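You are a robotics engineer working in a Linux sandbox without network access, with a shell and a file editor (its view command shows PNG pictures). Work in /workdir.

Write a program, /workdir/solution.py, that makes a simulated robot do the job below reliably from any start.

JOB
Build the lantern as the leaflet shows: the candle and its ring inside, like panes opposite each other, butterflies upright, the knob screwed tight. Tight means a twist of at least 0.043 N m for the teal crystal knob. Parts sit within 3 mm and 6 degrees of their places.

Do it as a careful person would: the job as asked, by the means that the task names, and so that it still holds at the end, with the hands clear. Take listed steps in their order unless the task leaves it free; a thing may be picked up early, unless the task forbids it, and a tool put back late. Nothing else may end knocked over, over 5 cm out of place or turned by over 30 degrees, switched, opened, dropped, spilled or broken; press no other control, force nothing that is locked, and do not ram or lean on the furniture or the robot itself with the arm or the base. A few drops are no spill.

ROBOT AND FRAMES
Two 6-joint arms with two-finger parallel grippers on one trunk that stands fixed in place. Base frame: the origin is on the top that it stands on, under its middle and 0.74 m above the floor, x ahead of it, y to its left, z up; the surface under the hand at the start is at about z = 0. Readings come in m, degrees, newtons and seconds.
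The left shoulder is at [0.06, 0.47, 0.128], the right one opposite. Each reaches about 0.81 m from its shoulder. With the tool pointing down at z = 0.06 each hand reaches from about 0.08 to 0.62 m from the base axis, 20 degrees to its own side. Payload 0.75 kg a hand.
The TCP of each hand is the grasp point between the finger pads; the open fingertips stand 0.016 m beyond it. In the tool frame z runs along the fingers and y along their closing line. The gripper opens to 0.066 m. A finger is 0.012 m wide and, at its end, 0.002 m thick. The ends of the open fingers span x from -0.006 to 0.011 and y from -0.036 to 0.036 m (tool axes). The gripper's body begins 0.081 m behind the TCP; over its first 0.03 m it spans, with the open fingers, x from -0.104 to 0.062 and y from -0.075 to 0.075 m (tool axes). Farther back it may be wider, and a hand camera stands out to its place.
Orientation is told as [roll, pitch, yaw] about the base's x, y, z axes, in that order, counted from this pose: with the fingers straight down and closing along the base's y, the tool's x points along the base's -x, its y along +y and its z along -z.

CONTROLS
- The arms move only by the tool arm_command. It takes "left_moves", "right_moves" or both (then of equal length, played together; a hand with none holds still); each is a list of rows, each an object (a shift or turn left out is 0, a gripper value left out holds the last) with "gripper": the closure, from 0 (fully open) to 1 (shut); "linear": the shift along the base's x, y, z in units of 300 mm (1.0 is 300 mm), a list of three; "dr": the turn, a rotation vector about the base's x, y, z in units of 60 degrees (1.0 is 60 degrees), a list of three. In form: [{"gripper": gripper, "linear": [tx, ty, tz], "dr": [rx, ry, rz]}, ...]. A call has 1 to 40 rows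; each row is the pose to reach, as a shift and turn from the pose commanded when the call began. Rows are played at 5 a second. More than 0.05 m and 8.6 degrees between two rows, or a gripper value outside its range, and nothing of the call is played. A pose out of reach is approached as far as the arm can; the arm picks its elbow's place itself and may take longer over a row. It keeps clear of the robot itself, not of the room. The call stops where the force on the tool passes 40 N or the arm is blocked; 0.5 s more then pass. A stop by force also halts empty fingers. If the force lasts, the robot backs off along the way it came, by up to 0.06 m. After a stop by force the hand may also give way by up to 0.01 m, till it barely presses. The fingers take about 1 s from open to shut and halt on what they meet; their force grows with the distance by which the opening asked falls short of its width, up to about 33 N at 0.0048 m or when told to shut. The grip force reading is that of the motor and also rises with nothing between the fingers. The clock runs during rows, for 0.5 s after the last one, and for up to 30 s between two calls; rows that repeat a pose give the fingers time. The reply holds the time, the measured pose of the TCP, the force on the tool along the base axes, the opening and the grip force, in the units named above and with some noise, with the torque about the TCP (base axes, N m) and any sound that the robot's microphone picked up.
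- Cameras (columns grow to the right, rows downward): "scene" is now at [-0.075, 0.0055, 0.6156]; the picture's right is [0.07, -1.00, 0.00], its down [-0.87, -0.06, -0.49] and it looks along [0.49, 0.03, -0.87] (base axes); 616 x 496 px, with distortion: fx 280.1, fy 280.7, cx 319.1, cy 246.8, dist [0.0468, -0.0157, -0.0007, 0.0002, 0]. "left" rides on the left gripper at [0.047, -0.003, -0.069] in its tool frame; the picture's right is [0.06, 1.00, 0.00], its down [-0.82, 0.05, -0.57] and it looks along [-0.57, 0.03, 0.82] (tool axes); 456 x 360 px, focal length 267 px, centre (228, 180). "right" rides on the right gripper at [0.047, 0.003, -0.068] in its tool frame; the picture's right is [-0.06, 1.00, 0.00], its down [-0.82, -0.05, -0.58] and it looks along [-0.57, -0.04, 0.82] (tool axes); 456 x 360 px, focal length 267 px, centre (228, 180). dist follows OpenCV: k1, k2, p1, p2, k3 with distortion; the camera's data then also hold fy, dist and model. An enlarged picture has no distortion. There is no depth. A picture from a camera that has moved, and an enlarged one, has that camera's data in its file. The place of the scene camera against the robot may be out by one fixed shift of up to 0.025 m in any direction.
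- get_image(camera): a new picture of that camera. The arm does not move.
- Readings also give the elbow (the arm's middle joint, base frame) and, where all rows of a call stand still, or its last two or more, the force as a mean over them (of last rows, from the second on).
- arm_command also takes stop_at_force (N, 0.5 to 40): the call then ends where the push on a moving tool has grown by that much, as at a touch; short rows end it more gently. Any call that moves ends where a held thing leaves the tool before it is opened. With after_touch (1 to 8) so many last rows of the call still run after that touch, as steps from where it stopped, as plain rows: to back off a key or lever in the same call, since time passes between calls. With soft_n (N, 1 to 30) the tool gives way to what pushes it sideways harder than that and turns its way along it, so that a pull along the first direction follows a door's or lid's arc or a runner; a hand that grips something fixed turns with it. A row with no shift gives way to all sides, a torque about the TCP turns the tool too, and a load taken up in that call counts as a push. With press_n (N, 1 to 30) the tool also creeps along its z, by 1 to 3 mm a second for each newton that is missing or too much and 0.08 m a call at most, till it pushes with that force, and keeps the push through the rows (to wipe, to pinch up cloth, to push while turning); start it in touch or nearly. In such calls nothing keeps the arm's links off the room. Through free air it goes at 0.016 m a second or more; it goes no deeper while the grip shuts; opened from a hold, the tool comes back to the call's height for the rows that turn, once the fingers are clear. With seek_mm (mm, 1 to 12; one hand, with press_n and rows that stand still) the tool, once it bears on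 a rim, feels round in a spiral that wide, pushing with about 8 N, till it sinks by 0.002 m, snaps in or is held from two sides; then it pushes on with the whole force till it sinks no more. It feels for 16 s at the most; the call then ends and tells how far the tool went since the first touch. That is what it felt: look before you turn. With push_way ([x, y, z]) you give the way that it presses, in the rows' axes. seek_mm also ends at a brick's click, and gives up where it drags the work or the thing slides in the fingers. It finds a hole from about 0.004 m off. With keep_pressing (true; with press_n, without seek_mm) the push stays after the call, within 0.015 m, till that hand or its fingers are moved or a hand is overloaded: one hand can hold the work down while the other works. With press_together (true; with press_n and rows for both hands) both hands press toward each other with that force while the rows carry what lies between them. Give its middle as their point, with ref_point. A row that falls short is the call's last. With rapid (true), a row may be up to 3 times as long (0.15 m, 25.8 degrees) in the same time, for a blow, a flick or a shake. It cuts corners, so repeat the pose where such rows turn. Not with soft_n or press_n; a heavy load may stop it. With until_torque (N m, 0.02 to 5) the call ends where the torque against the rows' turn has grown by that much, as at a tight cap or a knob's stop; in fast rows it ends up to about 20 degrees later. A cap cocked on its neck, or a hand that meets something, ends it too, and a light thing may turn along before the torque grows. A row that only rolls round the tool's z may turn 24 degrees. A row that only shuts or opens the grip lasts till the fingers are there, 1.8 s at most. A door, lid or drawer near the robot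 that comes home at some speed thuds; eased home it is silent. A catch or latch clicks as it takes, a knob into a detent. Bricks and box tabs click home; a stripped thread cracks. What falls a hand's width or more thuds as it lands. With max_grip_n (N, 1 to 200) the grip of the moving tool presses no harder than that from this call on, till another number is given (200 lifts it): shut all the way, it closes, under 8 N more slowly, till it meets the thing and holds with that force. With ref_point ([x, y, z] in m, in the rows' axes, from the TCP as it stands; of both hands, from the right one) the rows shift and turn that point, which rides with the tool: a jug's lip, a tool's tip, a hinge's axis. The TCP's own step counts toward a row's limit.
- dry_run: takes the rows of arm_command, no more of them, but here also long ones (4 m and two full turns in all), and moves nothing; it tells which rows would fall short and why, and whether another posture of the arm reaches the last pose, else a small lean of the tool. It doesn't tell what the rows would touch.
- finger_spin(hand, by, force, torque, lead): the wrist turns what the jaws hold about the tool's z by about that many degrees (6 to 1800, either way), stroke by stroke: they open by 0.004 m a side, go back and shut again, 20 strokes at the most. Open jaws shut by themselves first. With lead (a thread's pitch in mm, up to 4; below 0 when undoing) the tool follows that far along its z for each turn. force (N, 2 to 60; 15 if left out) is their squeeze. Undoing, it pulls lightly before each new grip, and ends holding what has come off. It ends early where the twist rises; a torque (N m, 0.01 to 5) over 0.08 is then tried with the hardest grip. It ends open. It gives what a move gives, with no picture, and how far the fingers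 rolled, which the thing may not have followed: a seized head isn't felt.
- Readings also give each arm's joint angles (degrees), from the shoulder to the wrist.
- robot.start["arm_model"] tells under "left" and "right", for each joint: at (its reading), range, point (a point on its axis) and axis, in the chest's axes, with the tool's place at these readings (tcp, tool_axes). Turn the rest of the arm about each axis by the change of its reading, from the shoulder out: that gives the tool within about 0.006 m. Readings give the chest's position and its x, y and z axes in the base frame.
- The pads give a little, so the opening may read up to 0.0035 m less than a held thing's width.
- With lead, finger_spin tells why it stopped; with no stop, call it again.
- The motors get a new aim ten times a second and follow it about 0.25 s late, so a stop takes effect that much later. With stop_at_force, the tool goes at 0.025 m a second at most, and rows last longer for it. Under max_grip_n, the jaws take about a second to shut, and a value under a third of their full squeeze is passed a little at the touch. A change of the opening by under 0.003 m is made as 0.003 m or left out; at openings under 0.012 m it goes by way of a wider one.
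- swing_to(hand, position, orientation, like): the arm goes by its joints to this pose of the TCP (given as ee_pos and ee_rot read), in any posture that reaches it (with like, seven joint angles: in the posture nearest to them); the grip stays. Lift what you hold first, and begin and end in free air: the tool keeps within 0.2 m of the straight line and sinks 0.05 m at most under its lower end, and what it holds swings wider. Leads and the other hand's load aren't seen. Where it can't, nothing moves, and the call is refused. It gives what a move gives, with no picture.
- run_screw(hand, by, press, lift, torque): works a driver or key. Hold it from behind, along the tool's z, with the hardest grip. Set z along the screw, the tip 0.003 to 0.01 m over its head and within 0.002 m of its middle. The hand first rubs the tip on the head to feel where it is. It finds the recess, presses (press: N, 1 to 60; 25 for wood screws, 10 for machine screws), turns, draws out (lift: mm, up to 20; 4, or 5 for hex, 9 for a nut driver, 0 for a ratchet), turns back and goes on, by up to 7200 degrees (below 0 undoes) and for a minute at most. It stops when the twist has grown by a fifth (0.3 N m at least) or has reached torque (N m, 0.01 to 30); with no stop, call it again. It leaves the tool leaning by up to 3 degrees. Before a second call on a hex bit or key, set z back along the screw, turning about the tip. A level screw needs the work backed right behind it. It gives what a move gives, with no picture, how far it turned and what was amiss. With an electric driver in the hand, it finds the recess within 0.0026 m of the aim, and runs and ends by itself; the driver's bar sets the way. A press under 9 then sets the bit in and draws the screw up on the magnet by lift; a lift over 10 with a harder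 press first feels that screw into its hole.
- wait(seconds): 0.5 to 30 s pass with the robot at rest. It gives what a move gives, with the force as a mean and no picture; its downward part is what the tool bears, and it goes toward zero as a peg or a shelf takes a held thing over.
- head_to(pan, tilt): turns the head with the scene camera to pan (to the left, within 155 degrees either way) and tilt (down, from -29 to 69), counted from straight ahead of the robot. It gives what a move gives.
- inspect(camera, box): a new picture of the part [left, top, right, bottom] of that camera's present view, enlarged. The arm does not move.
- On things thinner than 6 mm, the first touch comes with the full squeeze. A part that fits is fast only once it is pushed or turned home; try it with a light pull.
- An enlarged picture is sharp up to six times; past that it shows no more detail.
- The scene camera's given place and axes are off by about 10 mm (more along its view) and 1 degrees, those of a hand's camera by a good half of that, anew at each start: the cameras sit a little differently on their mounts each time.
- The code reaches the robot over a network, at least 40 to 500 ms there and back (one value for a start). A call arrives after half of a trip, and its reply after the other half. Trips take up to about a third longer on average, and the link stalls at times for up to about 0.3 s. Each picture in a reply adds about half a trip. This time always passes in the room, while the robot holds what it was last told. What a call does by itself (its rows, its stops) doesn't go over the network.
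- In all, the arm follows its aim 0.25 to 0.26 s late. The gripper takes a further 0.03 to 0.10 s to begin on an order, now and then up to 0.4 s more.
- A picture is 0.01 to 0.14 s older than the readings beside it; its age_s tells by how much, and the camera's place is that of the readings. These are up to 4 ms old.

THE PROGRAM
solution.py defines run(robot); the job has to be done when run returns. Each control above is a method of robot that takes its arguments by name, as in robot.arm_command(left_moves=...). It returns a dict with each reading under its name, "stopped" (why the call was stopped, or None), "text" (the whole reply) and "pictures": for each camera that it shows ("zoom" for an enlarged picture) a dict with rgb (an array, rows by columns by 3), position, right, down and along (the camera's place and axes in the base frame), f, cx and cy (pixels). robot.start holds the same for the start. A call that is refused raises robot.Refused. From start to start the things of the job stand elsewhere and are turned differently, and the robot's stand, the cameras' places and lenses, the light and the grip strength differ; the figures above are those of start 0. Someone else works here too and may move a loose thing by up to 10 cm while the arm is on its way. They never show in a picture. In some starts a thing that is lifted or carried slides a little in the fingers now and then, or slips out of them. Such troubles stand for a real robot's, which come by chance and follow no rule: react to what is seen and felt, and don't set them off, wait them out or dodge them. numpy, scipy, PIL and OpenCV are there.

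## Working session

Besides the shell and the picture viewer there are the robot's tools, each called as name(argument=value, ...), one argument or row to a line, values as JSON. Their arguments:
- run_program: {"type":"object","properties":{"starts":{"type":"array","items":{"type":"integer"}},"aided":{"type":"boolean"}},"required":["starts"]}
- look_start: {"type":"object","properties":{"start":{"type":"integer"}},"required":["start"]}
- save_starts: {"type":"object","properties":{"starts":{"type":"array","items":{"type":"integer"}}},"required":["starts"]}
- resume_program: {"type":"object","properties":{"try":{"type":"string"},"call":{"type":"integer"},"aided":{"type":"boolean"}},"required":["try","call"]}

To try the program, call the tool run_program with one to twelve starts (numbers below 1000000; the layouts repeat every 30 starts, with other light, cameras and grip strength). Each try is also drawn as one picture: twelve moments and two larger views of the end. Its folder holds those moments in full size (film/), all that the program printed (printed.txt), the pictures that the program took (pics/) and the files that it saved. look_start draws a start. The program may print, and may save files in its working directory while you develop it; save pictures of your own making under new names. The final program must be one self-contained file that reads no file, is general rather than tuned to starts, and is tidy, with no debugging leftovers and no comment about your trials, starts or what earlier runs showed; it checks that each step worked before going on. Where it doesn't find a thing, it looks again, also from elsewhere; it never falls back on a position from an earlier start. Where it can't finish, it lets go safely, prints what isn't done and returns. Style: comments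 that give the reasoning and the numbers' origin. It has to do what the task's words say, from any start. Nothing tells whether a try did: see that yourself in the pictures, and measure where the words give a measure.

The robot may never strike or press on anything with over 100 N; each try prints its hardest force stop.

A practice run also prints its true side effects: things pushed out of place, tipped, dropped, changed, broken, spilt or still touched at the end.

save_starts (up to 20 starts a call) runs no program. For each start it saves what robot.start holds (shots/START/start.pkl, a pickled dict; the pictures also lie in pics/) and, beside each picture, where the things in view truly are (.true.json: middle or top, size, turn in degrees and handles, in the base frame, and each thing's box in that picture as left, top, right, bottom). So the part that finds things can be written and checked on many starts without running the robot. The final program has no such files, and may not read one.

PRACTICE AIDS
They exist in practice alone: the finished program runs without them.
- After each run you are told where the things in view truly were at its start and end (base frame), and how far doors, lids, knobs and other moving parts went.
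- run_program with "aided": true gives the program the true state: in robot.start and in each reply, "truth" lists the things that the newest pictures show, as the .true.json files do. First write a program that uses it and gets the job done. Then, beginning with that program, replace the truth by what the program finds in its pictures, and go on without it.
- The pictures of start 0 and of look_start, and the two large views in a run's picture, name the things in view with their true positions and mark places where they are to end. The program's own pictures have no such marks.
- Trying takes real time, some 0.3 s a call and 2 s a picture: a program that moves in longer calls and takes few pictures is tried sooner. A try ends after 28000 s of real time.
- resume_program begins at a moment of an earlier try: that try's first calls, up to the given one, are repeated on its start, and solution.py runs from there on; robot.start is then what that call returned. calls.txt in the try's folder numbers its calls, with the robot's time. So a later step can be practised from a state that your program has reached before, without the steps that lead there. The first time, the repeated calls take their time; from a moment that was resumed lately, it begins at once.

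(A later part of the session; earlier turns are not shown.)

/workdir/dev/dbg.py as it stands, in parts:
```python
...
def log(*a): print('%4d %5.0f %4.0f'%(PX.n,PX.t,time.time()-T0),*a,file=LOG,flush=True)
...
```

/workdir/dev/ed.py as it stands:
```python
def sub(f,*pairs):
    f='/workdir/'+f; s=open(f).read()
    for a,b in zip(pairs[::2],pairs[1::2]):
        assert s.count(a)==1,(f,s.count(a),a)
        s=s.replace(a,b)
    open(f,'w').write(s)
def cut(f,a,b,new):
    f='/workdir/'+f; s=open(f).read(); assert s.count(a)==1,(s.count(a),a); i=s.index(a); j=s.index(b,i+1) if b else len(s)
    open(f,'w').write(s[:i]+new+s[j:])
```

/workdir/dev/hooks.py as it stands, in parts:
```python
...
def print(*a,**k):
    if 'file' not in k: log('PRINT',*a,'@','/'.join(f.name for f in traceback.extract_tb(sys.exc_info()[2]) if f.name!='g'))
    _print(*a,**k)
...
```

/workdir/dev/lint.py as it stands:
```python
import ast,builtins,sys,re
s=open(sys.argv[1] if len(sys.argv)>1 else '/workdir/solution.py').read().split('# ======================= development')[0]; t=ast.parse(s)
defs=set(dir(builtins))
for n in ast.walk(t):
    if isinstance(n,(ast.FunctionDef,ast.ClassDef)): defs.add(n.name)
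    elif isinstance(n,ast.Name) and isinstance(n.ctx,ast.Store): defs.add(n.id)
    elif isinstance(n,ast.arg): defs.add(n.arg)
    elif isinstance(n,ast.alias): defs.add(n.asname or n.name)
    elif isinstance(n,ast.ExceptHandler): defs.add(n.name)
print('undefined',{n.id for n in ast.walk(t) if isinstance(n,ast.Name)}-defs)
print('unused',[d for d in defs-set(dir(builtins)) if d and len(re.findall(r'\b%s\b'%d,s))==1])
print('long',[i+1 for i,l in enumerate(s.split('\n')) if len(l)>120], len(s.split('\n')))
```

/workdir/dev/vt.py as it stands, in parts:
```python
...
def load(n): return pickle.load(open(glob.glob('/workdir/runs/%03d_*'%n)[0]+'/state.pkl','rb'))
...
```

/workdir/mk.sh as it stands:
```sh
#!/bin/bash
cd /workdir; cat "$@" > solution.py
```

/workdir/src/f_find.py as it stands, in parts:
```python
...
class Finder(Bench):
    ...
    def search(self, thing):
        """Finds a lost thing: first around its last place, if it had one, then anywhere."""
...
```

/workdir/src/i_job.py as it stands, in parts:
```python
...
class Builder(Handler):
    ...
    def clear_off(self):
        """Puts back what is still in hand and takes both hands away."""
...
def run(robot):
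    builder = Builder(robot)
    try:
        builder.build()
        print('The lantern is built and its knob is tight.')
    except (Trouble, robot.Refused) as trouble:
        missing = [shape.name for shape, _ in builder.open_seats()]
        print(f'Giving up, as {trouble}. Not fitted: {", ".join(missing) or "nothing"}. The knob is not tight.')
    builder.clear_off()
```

run_program(
  starts=[132,133,134,135,136,137,138,139,140,141,142,143],
  aided=true,
)

```text
start 132: the program ran to its end; ended at 1568 s after 721 calls; force stops 0; side effects: none; picture: runs/043_start132/film.png
truly, at the start (base frame, m): lantern base middle [0.247, -0.047, 0.021], turned 103.0 degrees; cream votive candle middle [0.014, 0.174, 0.019], turned 85.0 degrees; gold candle ring middle [0.124, -0.235, 0.014], turned 86.0 degrees; lantern post middle [0.199, 0.101, 0.082], turned -90.0 degrees; butterfly pane middle [0.197, -0.179, 0.066], turned -90.0 degrees; lantern post middle [0.247, 0.101, 0.082], turned -90.0 degrees; teal pane middle [0.293, -0.179, 0.066], turned -90.0 degrees; lantern post middle [0.295, 0.101, 0.082], turned -90.0 degrees; butterfly pane middle [0.245, -0.179, 0.066], turned -90.0 degrees; lantern post middle [0.343, 0.101, 0.082], turned -90.0 degrees; teal pane middle [0.341, -0.179, 0.066], turned -90.0 degrees; lantern roof middle [0.239, 0.313, 0.032], turned -17.0 degrees; teal crystal knob middle [0.34, -0.297, 0.022], turned -84.0 degrees; pane rack middle [0.271, -0.179, 0.02], turned -90.0 degrees; post rack middle [0.271, 0.101, 0.019], turned -90.0 degrees; leaflet middle [0.49, -0.035, 0.133], turned -90.0 degrees
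truly, at the end (base frame, m): lantern base middle [0.268, -0.032, 0.021], turned 105.0 degrees; lantern post middle [0.214, -0.001, 0.079], turned -76.0 degrees; butterfly pane middle [0.225, -0.044, 0.08], turned -75.0 degrees; teal pane middle [0.256, 0.011, 0.08], turned -165.0 degrees; lantern post middle [0.235, -0.086, 0.079], turned -75.0 degrees; lantern post middle [0.299, 0.021, 0.079], turned -165.0 degrees; teal pane middle [0.278, -0.075, 0.08], turned -166.0 degrees; lantern roof middle [0.267, -0.032, 0.159], turned 15.0 degrees; teal crystal knob middle [0.267, -0.032, 0.191], turned -75.0 degrees; pane rack middle [0.271, -0.179, 0.02], turned -90.0 degrees; post rack middle [0.271, 0.103, 0.019], turned -90.0 degrees; leaflet middle [0.49, -0.035, 0.133], turned -90.0 degrees; green project board middle [0.221, -0.023, 0.004], turned -90.0 degrees
The lantern is built and its knob is tight.

start 133: the program ran to its end; ended at 1483 s after 714 calls; force stops 0; side effects: none; picture: runs/043_start133/film.png
truly, at the start (base frame, m): lantern base middle [0.46, -0.112, 0.021], turned -98.0 degrees; cream votive candle middle [0.104, -0.02, 0.037], turned 94.0 degrees; gold candle ring middle [0.223, -0.288, 0.014], turned 98.0 degrees; lantern post middle [0.351, 0.04, 0.082], turned -90.0 degrees; butterfly pane middle [0.349, -0.24, 0.066], turned -90.0 degrees; lantern post middle [0.399, 0.04, 0.082], turned -90.0 degrees; teal pane middle [0.445, -0.24, 0.066], turned -90.0 degrees; lantern post middle [0.447, 0.04, 0.082], turned -90.0 degrees; butterfly pane middle [0.397, -0.24, 0.066], turned -90.0 degrees; lantern post middle [0.495, 0.04, 0.082], turned -90.0 degrees; teal pane middle [0.493, -0.24, 0.066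], turned -90.0 degrees; lantern roof middle [0.39, 0.245, 0.032], turned 67.0 degrees; teal crystal knob middle [0.394, -0.396, 0.022], turned 65.0 degrees; post rack middle [0.423, 0.04, 0.019], turned -90.0 degrees; green project board middle [0.373, -0.085, 0.004], turned -90.0 degrees; pane rack middle [0.423, -0.24, 0.02], turned -90.0 degrees
truly, at the end (base frame, m): lantern base middle [0.304, -0.078, 0.021], turned 4.0 degrees; lantern post middle [0.345, -0.031, 0.079], turned -176.0 degrees; butterfly pane middle [0.26, -0.082, 0.08], turned -86.0 degrees; lantern post middle [0.351, -0.119, 0.079], turned -176.0 degrees; lantern post middle [0.257, -0.038, 0.079], turned -175.0 degrees; lantern post middle [0.263, -0.125, 0.079], turned -176.0 degrees; teal pane middle [0.306, -0.122, 0.08], turned -176.0 degrees; lantern roof middle [0.304, -0.078, 0.159], turned -85.0 degrees; teal crystal knob middle [0.304, -0.078, 0.191], turned -85.0 degrees; pane rack middle [0.422, -0.24, 0.02], turned -90.0 degrees; green project board middle [0.372, -0.085, 0.004], turned -90.0 degrees; post rack middle [0.422, 0.042, 0.019], turned -91.0 degrees
The lantern is built and its knob is tight.

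start 134: the program ran to its end; ended at 1405 s after 645 calls; force stops 0; side effects: none; picture: runs/043_start134/film.png
truly, at the start (base frame, m): lantern base middle [0.283, -0.01, 0.021], turned 84.0 degrees; cream votive candle middle [0.139, 0.172, 0.045], turned -116.0 degrees; gold candle ring middle [0.145, -0.071, 0.014], turned 81.0 degrees; lantern post middle [0.201, 0.09, 0.082], turned -90.0 degrees; butterfly pane middle [0.199, -0.19, 0.066], turned -90.0 degrees; lantern post middle [0.249, 0.09, 0.082], turned -90.0 degrees; teal pane middle [0.295, -0.19, 0.066], turned -90.0 degrees; lantern post middle [0.297, 0.09, 0.082], turned -90.0 degrees; butterfly pane middle [0.247, -0.19, 0.066], turned -90.0 degrees; lantern post middle [0.345, 0.09, 0.082], turned -90.0 degrees; teal pane middle [0.343, -0.19, 0.066], turned -90.0 degrees; lantern roof middle [0.259, 0.232, 0.033], turned 164.0 degrees; teal crystal knob middle [0.241, -0.348, 0.022], turned -168.0 degrees; post rack middle [0.273, 0.09, 0.019], turned -90.0 degrees; leaflet middle [0.495, -0.046, 0.133], turned -91.0 degrees; pane rack middle [0.273, -0.19, 0.02], turned -90.0 degrees
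truly, at the end (base frame, m): lantern base middle [0.271, -0.042, 0.021], turned 104.0 degrees; lantern post middle [0.218, -0.01, 0.079], turned -76.0 degrees; butterfly pane middle [0.228, -0.053, 0.08], turned -76.0 degrees; teal pane middle [0.26, 0.001, 0.08], turned -166.0 degrees; lantern post middle [0.239, -0.096, 0.079], turned -77.0 degrees; lantern post middle [0.303, 0.011, 0.079], turned -166.0 degrees; teal pane middle [0.281, -0.085, 0.08], turned -166.0 degrees; lantern roof middle [0.271, -0.042, 0.159], turned -166.0 degrees; teal crystal knob middle [0.271, -0.042, 0.191], turned -76.0 degrees; pane rack middle [0.273, -0.191, 0.02], turned -90.0 degrees; post rack middle [0.272, 0.09, 0.019], turned -89.0 degrees; leaflet middle [0.495, -0.046, 0.133], turned -91.0 degrees; green project board middle [0.223, -0.035, 0.004], turned -90.0 degrees
The lantern is built and its knob is tight.

start 135: the program ran to its end; ended at 1371 s after 651 calls; force stops 0; side effects: none; picture: runs/043_start135/film.png
truly, at the start (base frame, m): lantern base middle [0.272, -0.053, 0.021], turned 110.0 degrees; cream votive candle middle [0.13, 0.184, 0.045], turned 24.0 degrees; gold candle ring middle [0.119, -0.089, 0.014], turned 142.0 degrees; lantern post middle [0.201, 0.09, 0.082], turned -90.0 degrees; butterfly pane middle [0.199, -0.19, 0.066], turned -90.0 degrees; lantern post middle [0.249, 0.09, 0.082], turned -90.0 degrees; teal pane middle [0.295, -0.19, 0.066], turned -90.0 degrees; lantern post middle [0.297, 0.09, 0.082], turned -90.0 degrees; butterfly pane middle [0.247, -0.19, 0.066], turned -90.0 degrees; lantern post middle [0.345, 0.09, 0.082], turned -90.0 degrees; teal pane middle [0.343, -0.19, 0.066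], turned -90.0 degrees; lantern roof middle [0.28, 0.266, 0.033], turned 73.0 degrees; teal crystal knob middle [0.266, -0.314, 0.022], turned 40.0 degrees; post rack middle [0.273, 0.09, 0.019], turned -90.0 degrees; leaflet middle [0.495, -0.028, 0.133], turned -90.0 degrees; green project board middle [0.223, -0.035, 0.004], turned -90.0 degrees
truly, at the end (base frame, m): lantern base middle [0.262, -0.04, 0.021], turned 105.0 degrees; lantern post middle [0.207, -0.009, 0.079], turned -75.0 degrees; butterfly pane middle [0.219, -0.052, 0.08], turned -75.0 degrees; teal pane middle [0.249, 0.003, 0.08], turned -164.0 degrees; lantern post middle [0.23, -0.094, 0.079], turned -75.0 degrees; lantern post middle [0.292, 0.014, 0.079], turned -165.0 degrees; teal pane middle [0.273, -0.083, 0.08], turned -164.0 degrees; lantern roof middle [0.262, -0.04, 0.159], turned 16.0 degrees; teal crystal knob middle [0.262, -0.04, 0.191], turned -163.0 degrees; pane rack middle [0.272, -0.191, 0.02], turned -90.0 degrees; post rack middle [0.272, 0.093, 0.019], turned -90.0 degrees; green project board middle [0.223, -0.035, 0.004], turned -90.0 degrees; leaflet middle [0.495, -0.028, 0.133], turned -90.0 degrees
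The lantern is built and its knob is tight.

start 136: the program ran to its end; ended at 1576 s after 725 calls; force stops 0; side effects: none; picture: runs/043_start136/film.png
truly, at the start (base frame, m): lantern base middle [0.356, -0.03, 0.021], turned -133.0 degrees; cream votive candle middle [0.22, 0.116, 0.045], turned 149.0 degrees; gold candle ring middle [0.219, -0.016, 0.014], turned 75.0 degrees; lantern post middle [0.301, 0.09, 0.082], turned -90.0 degrees; butterfly pane middle [0.299, -0.19, 0.066], turned -90.0 degrees; lantern post middle [0.349, 0.09, 0.082], turned -90.0 degrees; teal pane middle [0.395, -0.19, 0.066], turned -90.0 degrees; lantern post middle [0.397, 0.09, 0.082], turned -90.0 degrees; butterfly pane middle [0.347, -0.19, 0.066], turned -90.0 degrees; lantern post middle [0.445, 0.09, 0.082], turned -90.0 degrees; teal pane middle [0.443, -0.19, 0.066], turned -90.0 degrees; lantern roof middle [0.406, 0.267, 0.033], turned 62.0 degrees; teal crystal knob middle [0.461, -0.292, 0.022], turned -3.0 degrees; post rack middle [0.373, 0.09, 0.019], turned -90.0 degrees; green project board middle [0.323, -0.035, 0.004], turned -90.0 degrees; pane rack middle [0.373, -0.19, 0.02], turned -90.0 degrees
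truly, at the end (base frame, m): lantern base middle [0.267, -0.041, 0.021], turned -77.0 degrees; cream votive candle middle [0.267, -0.041, 0.064], turned 96.0 degrees; gold candle ring middle [0.267, -0.042, 0.04], turned 156.0 degrees; lantern post middle [0.3, 0.012, 0.079], turned -168.0 degrees; teal pane middle [0.257, 0.003, 0.08], turned -167.0 degrees; lantern post middle [0.214, -0.007, 0.079], turned -167.0 degrees; lantern post middle [0.234, -0.093, 0.079], turned -77.0 degrees; teal pane middle [0.276, -0.084, 0.08], turned -167.0 degrees; lantern roof middle [0.267, -0.041, 0.159], turned 103.0 degrees; teal crystal knob middle [0.267, -0.041, 0.191], turned -79.0 degrees; pane rack middle [0.371, -0.191, 0.02], turned -90.0 degrees; post rack middle [0.372, 0.091, 0.019], turned -90.0 degrees; green project board middle [0.323, -0.035, 0.004], turned -90.0 degrees
The lantern is built and its knob is tight.

start 137: the program ran to its end; ended at 1298 s after 661 calls; force stops 0; side effects: none; picture: runs/043_start137/film.png
truly, at the start (base frame, m): lantern base middle [0.293, -0.031, 0.021], turned 24.0 degrees; cream votive candle middle [0.115, 0.148, 0.045], turned -168.0 degrees; gold candle ring middle [0.119, -0.203, 0.014], turned 104.0 degrees; lantern post middle [0.201, 0.084, 0.082], turned -90.0 degrees; butterfly pane middle [0.199, -0.196, 0.066], turned -90.0 degrees; lantern post middle [0.249, 0.084, 0.082], turned -90.0 degrees; teal pane middle [0.295, -0.196, 0.066], turned -90.0 degrees; lantern post middle [0.297, 0.084, 0.082], turned -90.0 degrees; butterfly pane middle [0.247, -0.196, 0.066], turned -90.0 degrees; lantern post middle [0.345, 0.084, 0.082], turned -90.0 degrees; teal pane middle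 [0.343, -0.196, 0.066], turned -90.0 degrees; lantern roof middle [0.25, 0.216, 0.033], turned -109.0 degrees; teal crystal knob middle [0.105, -0.293, 0.022], turned -151.0 degrees; post rack middle [0.273, 0.084, 0.019], turned -90.0 degrees; leaflet middle [0.502, -0.045, 0.133], turned -90.0 degrees; green project board middle [0.223, -0.041, 0.004], turned -90.0 degrees
truly, at the end (base frame, m): lantern base middle [0.268, -0.036, 0.021], turned 15.0 degrees; lantern post middle [0.236, -0.09, 0.079], turned -165.0 degrees; butterfly pane middle [0.255, 0.006, 0.08], turned -165.0 degrees; lantern post middle [0.321, -0.067, 0.079], turned -165.0 degrees; lantern post middle [0.213, -0.005, 0.079], turned -74.0 degrees; butterfly pane middle [0.278, -0.079, 0.08], turned -165.0 degrees; lantern post middle [0.299, 0.018, 0.079], turned -165.0 degrees; teal pane middle [0.225, -0.048, 0.08], turned -75.0 degrees; lantern roof middle [0.267, -0.036, 0.159], turned -74.0 degrees; teal crystal knob middle [0.267, -0.036, 0.191], turned -164.0 degrees; pane rack middle [0.271, -0.197, 0.02], turned -90.0 degrees; post rack middle [0.271, 0.084, 0.019], turned -89.0 degrees; green project board middle [0.222, -0.041, 0.004], turned -90.0 degrees; leaflet middle [0.502, -0.045, 0.133], turned -90.0 degrees
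The lantern is built and its knob is tight.

start 138: the program ran to its end; ended at 1392 s after 691 calls; force stops 0; side effects: none; picture: runs/043_start138/film.png
truly, at the start (base frame, m): lantern base middle [0.257, -0.05, 0.021], turned 179.0 degrees; cream votive candle middle [0.09, 0.029, 0.045], turned 95.0 degrees; gold candle ring middle [0.077, -0.14, 0.014], turned 58.0 degrees; lantern post middle [0.201, 0.09, 0.082], turned -90.0 degrees; butterfly pane middle [0.199, -0.19, 0.066], turned -90.0 degrees; lantern post middle [0.249, 0.09, 0.082], turned -90.0 degrees; teal pane middle [0.295, -0.19, 0.066], turned -90.0 degrees; lantern post middle [0.297, 0.09, 0.082], turned -90.0 degrees; butterfly pane middle [0.247, -0.19, 0.066], turned -90.0 degrees; lantern post middle [0.345, 0.09, 0.082], turned -90.0 degrees; teal pane middle [0.343, -0.19, 0.066], turned -90.0 degrees; lantern roof middle [0.226, 0.257, 0.033], turned -107.0 degrees; teal crystal knob middle [0.152, -0.307, 0.022], turned -18.0 degrees; post rack middle [0.273, 0.09, 0.019], turned -90.0 degrees; green project board middle [0.223, -0.035, 0.004], turned -90.0 degrees; leaflet middle [0.497, -0.04, 0.133], turned -89.0 degrees
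truly, at the end (base frame, m): lantern base middle [0.26, -0.045, 0.021], turned -165.0 degrees; lantern post middle [0.228, -0.099, 0.079], turned -76.0 degrees; lantern post middle [0.314, -0.077, 0.079], turned -166.0 degrees; teal pane middle [0.248, -0.002, 0.08], turned -165.0 degrees; lantern post middle [0.206, -0.014, 0.079], turned -165.0 degrees; butterfly pane middle [0.217, -0.057, 0.08], turned -75.0 degrees; lantern post middle [0.291, 0.009, 0.079], turned -165.0 degrees; teal pane middle [0.27, -0.088, 0.08], turned -165.0 degrees; lantern roof middle [0.26, -0.045, 0.159], turned -75.0 degrees; teal crystal knob middle [0.26, -0.045, 0.191], turned -73.0 degrees; pane rack middle [0.271, -0.192, 0.02], turned -90.0 degrees; post rack middle [0.272, 0.091, 0.019], turned -90.0 degrees; green project board middle [0.223, -0.035, 0.004], turned -90.0 degrees; leaflet middle [0.497, -0.04, 0.133], turned -89.0 degrees
The lantern is built and its knob is tight.

start 139: the program ran to its end; ended at 1496 s after 675 calls; force stops 0; side effects: none; picture: runs/043_start139/film.png
truly, at the start (base frame, m): lantern base middle [0.237, -0.015, 0.021], turned 94.0 degrees; cream votive candle middle [0.115, 0.16, 0.045], turned -105.0 degrees; gold candle ring middle [0.096, 0.004, 0.014], turned -177.0 degrees; lantern post middle [0.201, 0.09, 0.082], turned -90.0 degrees; butterfly pane middle [0.199, -0.19, 0.066], turned -90.0 degrees; lantern post middle [0.249, 0.09, 0.082], turned -90.0 degrees; teal pane middle [0.295, -0.19, 0.066], turned -90.0 degrees; lantern post middle [0.297, 0.09, 0.082], turned -90.0 degrees; butterfly pane middle [0.247, -0.19, 0.066], turned -90.0 degrees; lantern post middle [0.345, 0.09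, 0.082], turned -90.0 degrees; teal pane middle [0.343, -0.19, 0.066], turned -90.0 degrees; lantern roof middle [0.282, 0.249, 0.033], turned 82.0 degrees; teal crystal knob middle [0.278, -0.291, 0.022], turned 4.0 degrees; leaflet middle [0.49, -0.035, 0.133], turned -90.0 degrees; post rack middle [0.273, 0.09, 0.019], turned -90.0 degrees; pane rack middle [0.273, -0.19, 0.02], turned -90.0 degrees
truly, at the end (base frame, m): lantern base middle [0.268, -0.043, 0.021], turned 105.0 degrees; lantern post middle [0.237, -0.097, 0.079], turned -75.0 degrees; butterfly pane middle [0.225, -0.055, 0.08], turned -74.0 degrees; teal pane middle [0.256, 0.0, 0.08], turned -164.0 degrees; lantern post middle [0.214, -0.012, 0.079], turned -164.0 degrees; lantern post middle [0.299, 0.011, 0.079], turned -166.0 degrees; teal pane middle [0.28, -0.086, 0.08], turned -165.0 degrees; lantern roof middle [0.268, -0.043, 0.159], turned 15.0 degrees; teal crystal knob middle [0.268, -0.043, 0.191], turned -75.0 degrees; pane rack middle [0.272, -0.191, 0.02], turned -90.0 degrees; post rack middle [0.271, 0.089, 0.019], turned -90.0 degrees; green project board middle [0.223, -0.035, 0.004], turned -90.0 degrees; leaflet middle [0.49, -0.035, 0.133], turned -90.0 degrees
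The lantern is built and its knob is tight.

start 140: the program ran to its end; ended at 1274 s after 611 calls; force stops 0; side effects: none; picture: runs/043_start140/film.png
truly, at the start (base frame, m): lantern base middle [0.315, -0.01, 0.021], turned 176.0 degrees; cream votive candle middle [0.1, 0.171, 0.045], turned 41.0 degrees; gold candle ring middle [0.108, -0.12, 0.014], turned -25.0 degrees; lantern post middle [0.201, 0.09, 0.082], turned -90.0 degrees; butterfly pane middle [0.199, -0.19, 0.066], turned -90.0 degrees; lantern post middle [0.249, 0.09, 0.082], turned -90.0 degrees; teal pane middle [0.295, -0.19, 0.066], turned -90.0 degrees; lantern post middle [0.297, 0.09, 0.082], turned -90.0 degrees; butterfly pane middle [0.247, -0.19, 0.066], turned -90.0 degrees; lantern post middle [0.345, 0.09, 0.082], turned -90.0 degrees; teal pane middle [0.343, -0.19, 0.066], turned -90.0 degrees; lantern roof middle [0.295, 0.232, 0.033], turned -169.0 degrees; teal crystal knob middle [0.218, -0.336, 0.022], turned 147.0 degrees; post rack middle [0.273, 0.09, 0.019], turned -90.0 degrees; pane rack middle [0.273, -0.19, 0.02], turned -90.0 degrees; leaflet middle [0.496, -0.025, 0.133], turned -89.0 degrees
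truly, at the end (base frame, m): lantern base middle [0.268, -0.045, 0.021], turned -166.0 degrees; lantern post middle [0.235, -0.098, 0.079], turned -77.0 degrees; butterfly pane middle [0.225, -0.055, 0.08], turned -76.0 degrees; lantern post middle [0.321, -0.077, 0.079], turned -166.0 degrees; teal pane middle [0.256, -0.002, 0.08], turned -166.0 degrees; lantern post middle [0.214, -0.013, 0.079], turned -166.0 degrees; lantern post middle [0.3, 0.008, 0.079], turned -167.0 degrees; teal pane middle [0.277, -0.088, 0.08], turned -166.0 degrees; lantern roof middle [0.267, -0.045, 0.159], turned 105.0 degrees; teal crystal knob middle [0.267, -0.045, 0.191], turned -75.0 degrees; pane rack middle [0.272, -0.191, 0.02], turned -90.0 degrees; post rack middle [0.272, 0.091, 0.019], turned -90.0 degrees; green project board middle [0.223, -0.035, 0.004], turned -90.0 degrees; leaflet middle [0.496, -0.025, 0.133], turned -89.0 degrees
The lantern is built and its knob is tight.

start 141: the program ran to its end; ended at 1392 s after 617 calls; force stops 0; side effects: none; picture: runs/043_start141/film.png
truly, at the start (base frame, m): lantern base middle [0.233, -0.017, 0.021], turned -80.0 degrees; cream votive candle middle [0.102, 0.154, 0.045], turned -122.0 degrees; gold candle ring middle [0.074, -0.193, 0.014], turned 146.0 degrees; lantern post middle [0.201, 0.09, 0.082], turned -90.0 degrees; butterfly pane middle [0.199, -0.19, 0.066], turned -90.0 degrees; lantern post middle [0.249, 0.09, 0.082], turned -90.0 degrees; teal pane middle [0.295, -0.19, 0.066], turned -90.0 degrees; lantern post middle [0.297, 0.09, 0.082], turned -90.0 degrees; butterfly pane middle [0.247, -0.19, 0.066], turned -90.0 degrees; lantern post middle [0.345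, 0.09, 0.082], turned -90.0 degrees; teal pane middle [0.343, -0.19, 0.066], turned -90.0 degrees; lantern roof middle [0.328, 0.265, 0.033], turned 28.0 degrees; teal crystal knob middle [0.28, -0.33, 0.022], turned 30.0 degrees; post rack middle [0.273, 0.09, 0.019], turned -90.0 degrees; leaflet middle [0.49, -0.035, 0.133], turned -90.0 degrees; green project board middle [0.223, -0.035, 0.004], turned -90.0 degrees
truly, at the end (base frame, m): lantern base middle [0.267, -0.041, 0.021], turned -75.0 degrees; lantern post middle [0.213, -0.009, 0.079], turned -75.0 degrees; butterfly pane middle [0.224, -0.052, 0.08], turned -75.0 degrees; teal pane middle [0.255, 0.002, 0.08], turned -165.0 degrees; lantern post middle [0.236, -0.094, 0.079], turned -75.0 degrees; lantern post middle [0.299, 0.013, 0.079], turned -165.0 degrees; teal pane middle [0.278, -0.083, 0.08], turned -165.0 degrees; lantern roof middle [0.267, -0.041, 0.159], turned -75.0 degrees; teal crystal knob middle [0.267, -0.041, 0.191], turned -120.0 degrees; pane rack middle [0.272, -0.19, 0.02], turned -90.0 degrees; post rack middle [0.271, 0.091, 0.019], turned -90.0 degrees; green project board middle [0.223, -0.035, 0.004], turned -90.0 degrees; leaflet middle [0.49, -0.035, 0.133], turned -90.0 degrees
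The lantern is built and its knob is tight.

start 142: the program ran to its end; ended at 1414 s after 659 calls; force stops 0; side effects: none; picture: runs/043_start142/film.png
truly, at the start (base frame, m): lantern base middle [0.323, -0.035, 0.021], turned -90.0 degrees; cream votive candle middle [0.231, 0.196, 0.045], turned -7.0 degrees; gold candle ring middle [0.217, 0.022, 0.014], turned 137.0 degrees; lantern post middle [0.301, 0.09, 0.082], turned -90.0 degrees; butterfly pane middle [0.299, -0.19, 0.066], turned -90.0 degrees; lantern post middle [0.349, 0.09, 0.082], turned -90.0 degrees; teal pane middle [0.395, -0.19, 0.066], turned -90.0 degrees; lantern post middle [0.397, 0.09, 0.082], turned -90.0 degrees; butterfly pane middle [0.347, -0.19, 0.066], turned -90.0 degrees; lantern post middle [0.445, 0.09, 0.082], turned -90.0 degrees; teal pane middle [0.443, -0.19, 0.066], turned -90.0 degrees; lantern roof middle [0.42, 0.203, 0.033], turned -90.0 degrees; teal crystal knob middle [0.306, -0.286, 0.022], turned -107.0 degrees; post rack middle [0.373, 0.09, 0.019], turned -90.0 degrees; green project board middle [0.323, -0.035, 0.004], turned -90.0 degrees; pane rack middle [0.373, -0.19, 0.02], turned -90.0 degrees
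truly, at the end (base frame, m): lantern base middle [0.266, -0.044, 0.021], turned -75.0 degrees; cream votive candle middle [0.267, -0.044, 0.064], turned 30.0 degrees; gold candle ring middle [0.267, -0.044, 0.04], turned 109.0 degrees; lantern post middle [0.32, -0.075, 0.079], turned -77.0 degrees; lantern post middle [0.298, 0.01, 0.079], turned -165.0 degrees; teal pane middle [0.254, 0.0, 0.08], turned -165.0 degrees; lantern post middle [0.212, -0.012, 0.079], turned -165.0 degrees; butterfly pane middle [0.223, -0.054, 0.08], turned -75.0 degrees; lantern post middle [0.234, -0.097, 0.079], turned -77.0 degrees; teal pane middle [0.276, -0.086, 0.08], turned -165.0 degrees; lantern roof middle [0.266, -0.044, 0.159], turned -75.0 degrees; teal crystal knob middle [0.266, -0.044, 0.191], turned -165.0 degrees; pane rack middle [0.371, -0.19, 0.02], turned -90.0 degrees; post rack middle [0.373, 0.091, 0.019], turned -90.0 degrees; green project board middle [0.323, -0.035, 0.004], turned -90.0 degrees
The lantern is built and its knob is tight.

start 143: the program ran to its end; ended at 1475 s after 730 calls; force stops 0; side effects: none; picture: runs/043_start143/film.png
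truly, at the start (base frame, m): lantern base middle [0.28, -0.015, 0.021], turned 176.0 degrees; cream votive candle middle [0.104, 0.199, 0.045], turned 120.0 degrees; gold candle ring middle [0.147, -0.074, 0.014], turned 34.0 degrees; lantern post middle [0.198, 0.087, 0.082], turned -90.0 degrees; butterfly pane middle [0.197, -0.193, 0.066], turned -90.0 degrees; lantern post middle [0.246, 0.087, 0.082], turned -90.0 degrees; teal pane middle [0.293, -0.193, 0.066], turned -90.0 degrees; lantern post middle [0.294, 0.087, 0.082], turned -90.0 degrees; butterfly pane middle [0.245, -0.193, 0.066], turned -90.0 degrees; lantern post middle [0.342, 0.087, 0.082], turned -90.0 degrees; teal pane middle [0.341, -0.193, 0.066], turned -90.0 degrees; lantern roof middle [0.295, 0.255, 0.033], turned -137.0 degrees; teal crystal knob middle [0.282, -0.296, 0.022], turned -156.0 degrees; pane rack middle [0.271, -0.193, 0.02], turned -90.0 degrees; post rack middle [0.27, 0.087, 0.019], turned -90.0 degrees; green project board middle [0.22, -0.038, 0.004], turned -90.0 degrees
truly, at the end (base frame, m): lantern base middle [0.268, -0.041, 0.021], turned -166.0 degrees; lantern post middle [0.215, -0.009, 0.079], turned -76.0 degrees; teal pane middle [0.257, 0.003, 0.08], turned -166.0 degrees; lantern post middle [0.236, -0.094, 0.079], turned -76.0 degrees; butterfly pane middle [0.225, -0.051, 0.08], turned -76.0 degrees; lantern post middle [0.3, 0.013, 0.079], turned -166.0 degrees; teal pane middle [0.278, -0.083, 0.08], turned -166.0 degrees; lantern roof middle [0.268, -0.041, 0.159], turned 104.0 degrees; teal crystal knob middle [0.268, -0.041, 0.191], turned -121.0 degrees; pane rack middle [0.271, -0.193, 0.02], turned -90.0 degrees; post rack middle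 [0.269, 0.091, 0.019], turned -90.0 degrees; leaflet middle [0.497, -0.058, 0.133], turned -90.0 degrees; green project board middle [0.221, -0.038, 0.004], turned -90.0 degrees
Trying again, as the left arm stopped in row 7 (left hand): the held thing left the tool; the commanded pose is now the measured one.
The lantern is built and its knob is tight.
```

```bash
cd /workdir; for r in runs/043_*; do echo "$r enterFalse: $(grep -E 'enter .* False' $r/log.txt | awk '{print $5}' | sort | uniq -c | tr -s ' \n' ' ') | line_upFalse $(grep -c 'line_up False' $r/log.txt) | twists $(grep -c ' twist ' $r/log.txt) | min register $(grep ' register ' $r/log.txt | awk '{print $6}' | sort | head -1) | min stands $(grep 'stands_at' $r/log.txt | grep -oE '(True|False) [0-9.]+' | sort -k2 | head -1) | min eye $(grep ' eye_up ' $r/log.txt | awk '{print $6}' | sort | head -1) | min gauge $(grep ' gauge ' $r/log.txt | awk '{print $5}' | sort | head -1)"; done; ls runs/043_start143/film; python - <<'E'
import json,glob,collections
c=collections.Counter()
for f in glob.glob('/workdir/shots/*/pics/*.true.json')+glob.glob('/workdir/shots/*/*.true.json'):
    d=json.load(open(f)); d=d if isinstance(d,list) else d.get('things',d)
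    for t in d:
        if 'pane' in t['name'] and 'rack' not in t['name']: c[t['name'],t.get('tilt')]+=1
print(c)
E
```

```text
runs/043_start132 enterFalse:  1 post 2 teal  | line_upFalse 0 | twists 10 | min register 0.65 | min stands True 0.59 | min eye 0.60 | min gauge 0.73
runs/043_start133 enterFalse:  2 candle 1 post  | line_upFalse 0 | twists 10 | min register 0.46 | min stands True 0.54 | min eye 0.72 | min gauge 0.68
runs/043_start134 enterFalse:  1 candle  | line_upFalse 0 | twists 10 | min register 0.61 | min stands True 0.63 | min eye 0.62 | min gauge 0.70
runs/043_start135 enterFalse:  1 post 1 ring  | line_upFalse 0 | twists 10 | min register 0.61 | min stands True 0.66 | min eye 0.58 | min gauge 0.73
runs/043_start136 enterFalse:  2 post  | line_upFalse 0 | twists 10 | min register 0.66 | min stands True 0.65 | min eye 0.61 | min gauge 0.76
runs/043_start137 enterFalse:  2 candle 1 post  | line_upFalse 0 | twists 10 | min register 0.43 | min stands True 0.56 | min eye 0.71 | min gauge 0.67
runs/043_start138 enterFalse:  1 candle 1 post  | line_upFalse 0 | twists 10 | min register 0.62 | min stands True 0.55 | min eye 0.51 | min gauge 0.59
runs/043_start139 enterFalse:  2 post  | line_upFalse 0 | twists 10 | min register 0.54 | min stands True 0.65 | min eye 0.48 | min gauge 0.69
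runs/043_start140 enterFalse:  | line_upFalse 0 | twists 10 | min register 0.55 | min stands True 0.57 | min eye 0.56 | min gauge 0.69
runs/043_start141 enterFalse:  | line_upFalse 0 | twists 10 | min register 0.65 | min stands True 0.65 | min eye 0.54 | min gauge 0.69
runs/043_start142 enterFalse:  1 post  | line_upFalse 0 | twists 10 | min register 0.55 | min stands True 0.45 | min eye 0.68 | min gauge 0.72
runs/043_start143 enterFalse:  1 candle 4 post  | line_upFalse 0 | twists 10 | min register 0.62 | min stands True 0.58 | min eye 0.47 | min gauge 0.76
00_0s.png
01_45s.png
02_102s.png
03_152s.png
04_244s.png
05_336s.png
06_521s.png
07_720s.png
08_890s.png
09_1043s.png
10_1303s.png
11_1475s.png
Counter({('butterfly pane', 2): 240, ('teal pane', 2): 240})
```

View /workdir/runs/043_start143/film.png

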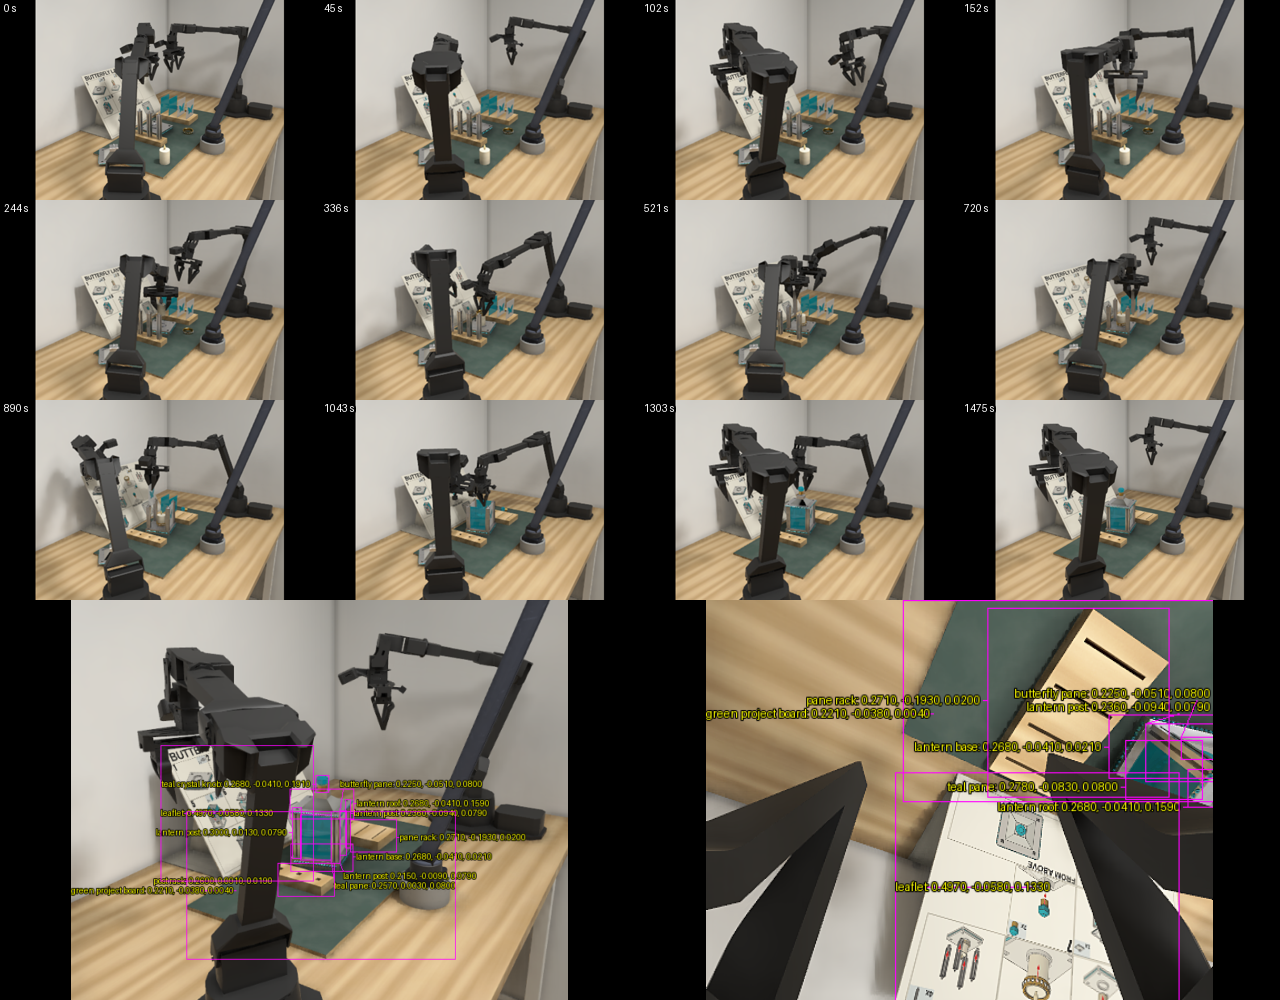

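```bash
cd /workdir && python - <<'E'
import glob,re
n=0
for f in sorted(glob.glob('runs/03[1-9]_*/log.txt')+glob.glob('runs/04*/log.txt')):
    last=''; L=open(f).read().split('\n'); n+=1
    for i,l in enumerate(L):
        if ' == ' in l: last=' '.join(l.split('== ')[1].split()[:3])
        if 'PRINT Trying' in l and 'injected' not in l and ('left the tool' in l or 'not where it should' in l or 'not as they were' in l):
            what='SLIP r'+re.search(r'row (\d+)',l).group(1) if 'left the tool' in l else l.split('as the ')[1][:28]
            nxt=next((re.sub(' +',' ',x)[14:90] for x in L[i+1:] if re.search('confirm|stands_at',x)),'')
            print(f[5:-8],last,'|',what,l.split('@')[1].split('/')[2:6],'|',nxt)
print(n)
E
```

```text
031_start0 knob right cost | knob is not where it should  ['fetch', 'pick', 'pick', 'reach_for'] | confirm knob (355.7 -275.4 21.5) t90.0 TRUE(5.3 0.4 0.5) t90 v113 8.7s
031_start0 knob right cost | SLIP r8 ['screw', 'twist'] |  stands_at True 0.85 0.1 -0.4 -0.1 | 0.8 0.1 0.1 4.5s
031_start1 roof left cost | SLIP r6 ['fetch', 'pick', 'pick', 'line'] |  confirm roof (249.8 283.2 32.1) t0.5 TRUE(-3.8 -2.2 0.9) t0 v125 11.3s
031_start10 knob right cost | knob is not where it should  ['fetch', 'pick', 'pick', 'reach_for'] |  confirm knob (293.7 -280.4 20.9) t79.4 TRUE(5.3 1.4 0.1) t79 v122 7.9s
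031_start10 knob right cost | SLIP r4 ['screw', 'twist'] |  stands_at True 0.85 0.0 0.2 -0.5 | 0.9 0.2 -0.4 4.6s
031_start12 candle right cost | candle is not where it shoul ['fetch', 'pick', 'pick', 'reach_for'] | onfirm candle (134.4 -7.4 27.3) t89.9 TRUE(2.6 0.4 -0.3) t90 v53 19.5s
031_start12 candle right cost | candle is not where it shoul ['fetch', 'pick', 'pick', 'reach_for'] | 
031_start26 knob right cost | SLIP r1 ['screw', 'close_on', 'grip'] |  stands_at True 0.86 0.2 -0.3 -0.2 | 0.9 0.4 0.4 3.8s
031_start7 candle left cost | candle is not where it shoul ['insert', 'eye_up'] | tands_at True 0.85 0.5 -0.6 0.5 | -0.0 -0.4 -2.8 5.2s
034_start1 ring right cost | ring is not where it should  ['fetch', 'pick', 'pick', 'reach_for'] | onfirm ring (125.9 -198.0 13.7) t0.0 TRUE(-6.9 -1.0 0.3) t0 v50 9.1s
034_start12 candle left cost | SLIP r7 ['fetch', 'pick', 'pick', 'line'] | onfirm candle (119.6 183.8 27.0) t90.0 TRUE(4.4 0.2 -0.0) t90 v49 12.0s
034_start16 candle left cost | candle is not where it shoul ['fetch', 'pick', 'pick', 'reach_for'] | onfirm candle (296.9 155.6 44.9) t0.0 TRUE(3.1 -0.6 0.1) t0 v46 9.5s
034_start8 candle left cost | candle is not where it shoul ['fetch', 'pick', 'pick', 'reach_for'] | confirm candle (60.0 114.4 36.5) t0.0 TRUE(0.0 -2.4 0.5) t0 v82 7.6s
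034_start8 ring right cost | SLIP r6 ['insert', 'travel', 'travel', 'follow'] |  confirm ring (169.9 -178.5 13.6) t0.0 TRUE(1.1 -2.5 0.4) t0 v95 6.5s
038_start1 candle left cost | candle is not where it shoul ['fetch', 'pick', 'pick', 'reach_for'] | onfirm candle (133.1 186.5 44.7) t0.2 TRUE(-4.1 -1.5 0.3) t0 v44 7.3s
038_start19 base right cost | SLIP r9 ['move_base', 'line', 'follow', 'move'] | onfirm base (265.6 -41.3 20.5) t0.1 TRUE(3.4 -1.7 0.5) t0 v43 7.0s
038_start21 post left cost | post rack is not where it sh ['fetch', 'pick', 'pick', 'reach_for'] | onfirm post rack (269.5 91.8 18.9) t0.2 TRUE(3.5 -1.8 0.1) t0 v65 13.1s
038_start73 roof left cost | SLIP r6 ['fetch', 'pick', 'pick', 'line'] |  confirm roof (388.3 247.1 32.0) t5.6 TRUE(1.7 -3.1 0.0) t6 v116 7.3s
039_start101 post left cost | SLIP r4 ['insert', 'travel', 'travel', 'follow'] | tands_at post True 0.75 -0.5 1.9 -0.9 | 1.3 0.2 1.7 4.2s
039_start101 teal pane right | base and its parts are not a ['insert', 'enter', 'watch', 'register'] |  confirm base False v93 6.1s
039_start104 roof left cost | roof is not where it should  ['fetch', 'pick', 'pick', 'pick'] | onfirm roof (175.4 212.2 33.9) t0.2 TRUE(5.6 -1.2 -0.9) t0 v101 6.8s
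039_start30 roof left cost | SLIP r7 ['fetch', 'pick', 'pick', 'pick'] |  confirm roof (360.2 232.8 33.5) t0.2 TRUE(4.8 0.2 -0.5) t0 v111 6.5s
039_start31 post left cost | SLIP r9 ['fetch', 'pick', 'pick', 'pick'] | tands_at post True 0.82 0.1 -0.2 0.6 | 0.2 0.2 1.0 10.7s
040_start109 knob right cost | knob is not where it should  ['fetch', 'pick', 'pick', 'reach_for'] |  confirm knob (183.5 -264.4 21.2) t78.3 TRUE(2.5 -2.6 -0.2) t79 v106 5.7s
040_start110 candle left cost | candle is not where it shoul ['fetch', 'pick', 'pick', 'reach_for'] | onfirm candle (182.3 174.0 44.6) t0.0 TRUE(5.7 -2.0 0.4) t0 v44 9.9s
041_start123 roof left cost | base and its parts are not a ['fetch', '<genexpr>', 'stands_at', 'register'] |  confirm base (264.9 -40.8 21.2) t0.3 TRUE(6.1 -1.2 -0.2) t0 v103 19.5s
041_start123 roof left cost | base and its parts are not a ['fetch', '<genexpr>', 'stands_at', 'register'] |  confirm base (264.7 -40.9 20.8) t0.2 TRUE(6.3 -1.1 0.2) t0 v110 19.4s
041_start123 roof left cost | base and its parts are not a ['fetch', '<genexpr>', 'stands_at', 'register'] |  confirm base (265.2 -40.5 20.8) t0.2 TRUE(5.8 -1.5 0.2) t0 v117 20.1s
041_start123 roof left cost | base and its parts are not a ['fetch', '<genexpr>', 'stands_at', 'register'] |  confirm base (264.9 -40.9 20.9) t0.2 TRUE(6.1 -1.1 0.1) t0 v124 20.0s
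041_start123 roof left cost | base and its parts are not a ['fetch', '<genexpr>', 'stands_at', 'register'] |  confirm base (265.0 -40.8 20.9) t0.2 TRUE(6.0 -1.2 0.1) t0 v131 19.4s
041_start123 roof left cost | base and its parts are not a ['fetch', '<genexpr>', 'stands_at', 'register'] |  confirm base (265.0 -40.7 20.9) t0.2 TRUE(6.0 -1.3 0.1) t0 v138 18.5s
041_start123 roof left cost | base and its parts are not a ['fetch', '<genexpr>', 'stands_at', 'register'] |  PRINT Giving up, as the base and its parts are not as they were. Not fitted
042_start123 ring right cost | ring is not where it should  ['fetch', 'fetch', 'pick', 'pick'] | onfirm ring (144.2 -71.3 13.6) t0.0 TRUE(5.8 -0.7 0.4) t0 v49 11.4s
042_start127 post right cost | SLIP r8 ['fetch', 'fetch', 'lay_anew', 'pick'] | tands_at post False 0.23 -0.5 1.1 1.8 | 0.6 -0.0 11.0 13.4s
042_start127 post left cost | SLIP r7 ['fetch', 'fetch', 'pick', 'pick'] | stands_at post False 0.20 -0.7 -0.5 0.1 | -0.4 0.2 -6.6 14.1s
043_start143 roof left cost | SLIP r7 ['fetch', 'pick', 'pick', 'line'] |  confirm roof (296.1 251.7 34.4) t0.6 TRUE(-3.1 2.3 -1.4) t0 v109 11.1s
104
```

```bash
cd /workdir && cat > /tmp/e.py <<'E'
exec(open('/workdir/dev/ed.py').read())
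sub('src/i_job.py','''The knob is not tight.')
    builder.clear_off()''','''The knob is not tight.')
    finally:
        builder.clear_off()''')
E
python /tmp/e.py && ./mk.sh src/[a-i]_*.py && python dev/lint.py && tail -14 solution.py && mkdir -p bak/c9b && cp src/*.py solution.py bak/c9b/
```

```text
undefined set()
unused []
long [] 1831
                    self.carry_to(arm, arm.load.pose)
                self.send_to_rest(arm)


def run(robot):
    builder = Builder(robot)
    try:
        builder.build()
        print('The lantern is built and its knob is tight.')
    except (Trouble, robot.Refused) as trouble:
        missing = [shape.name for shape, _ in builder.open_seats()]
        print(f'Giving up, as {trouble}. Not fitted: {", ".join(missing) or "nothing"}. The knob is not tight.')
    finally:
        builder.clear_off()
```

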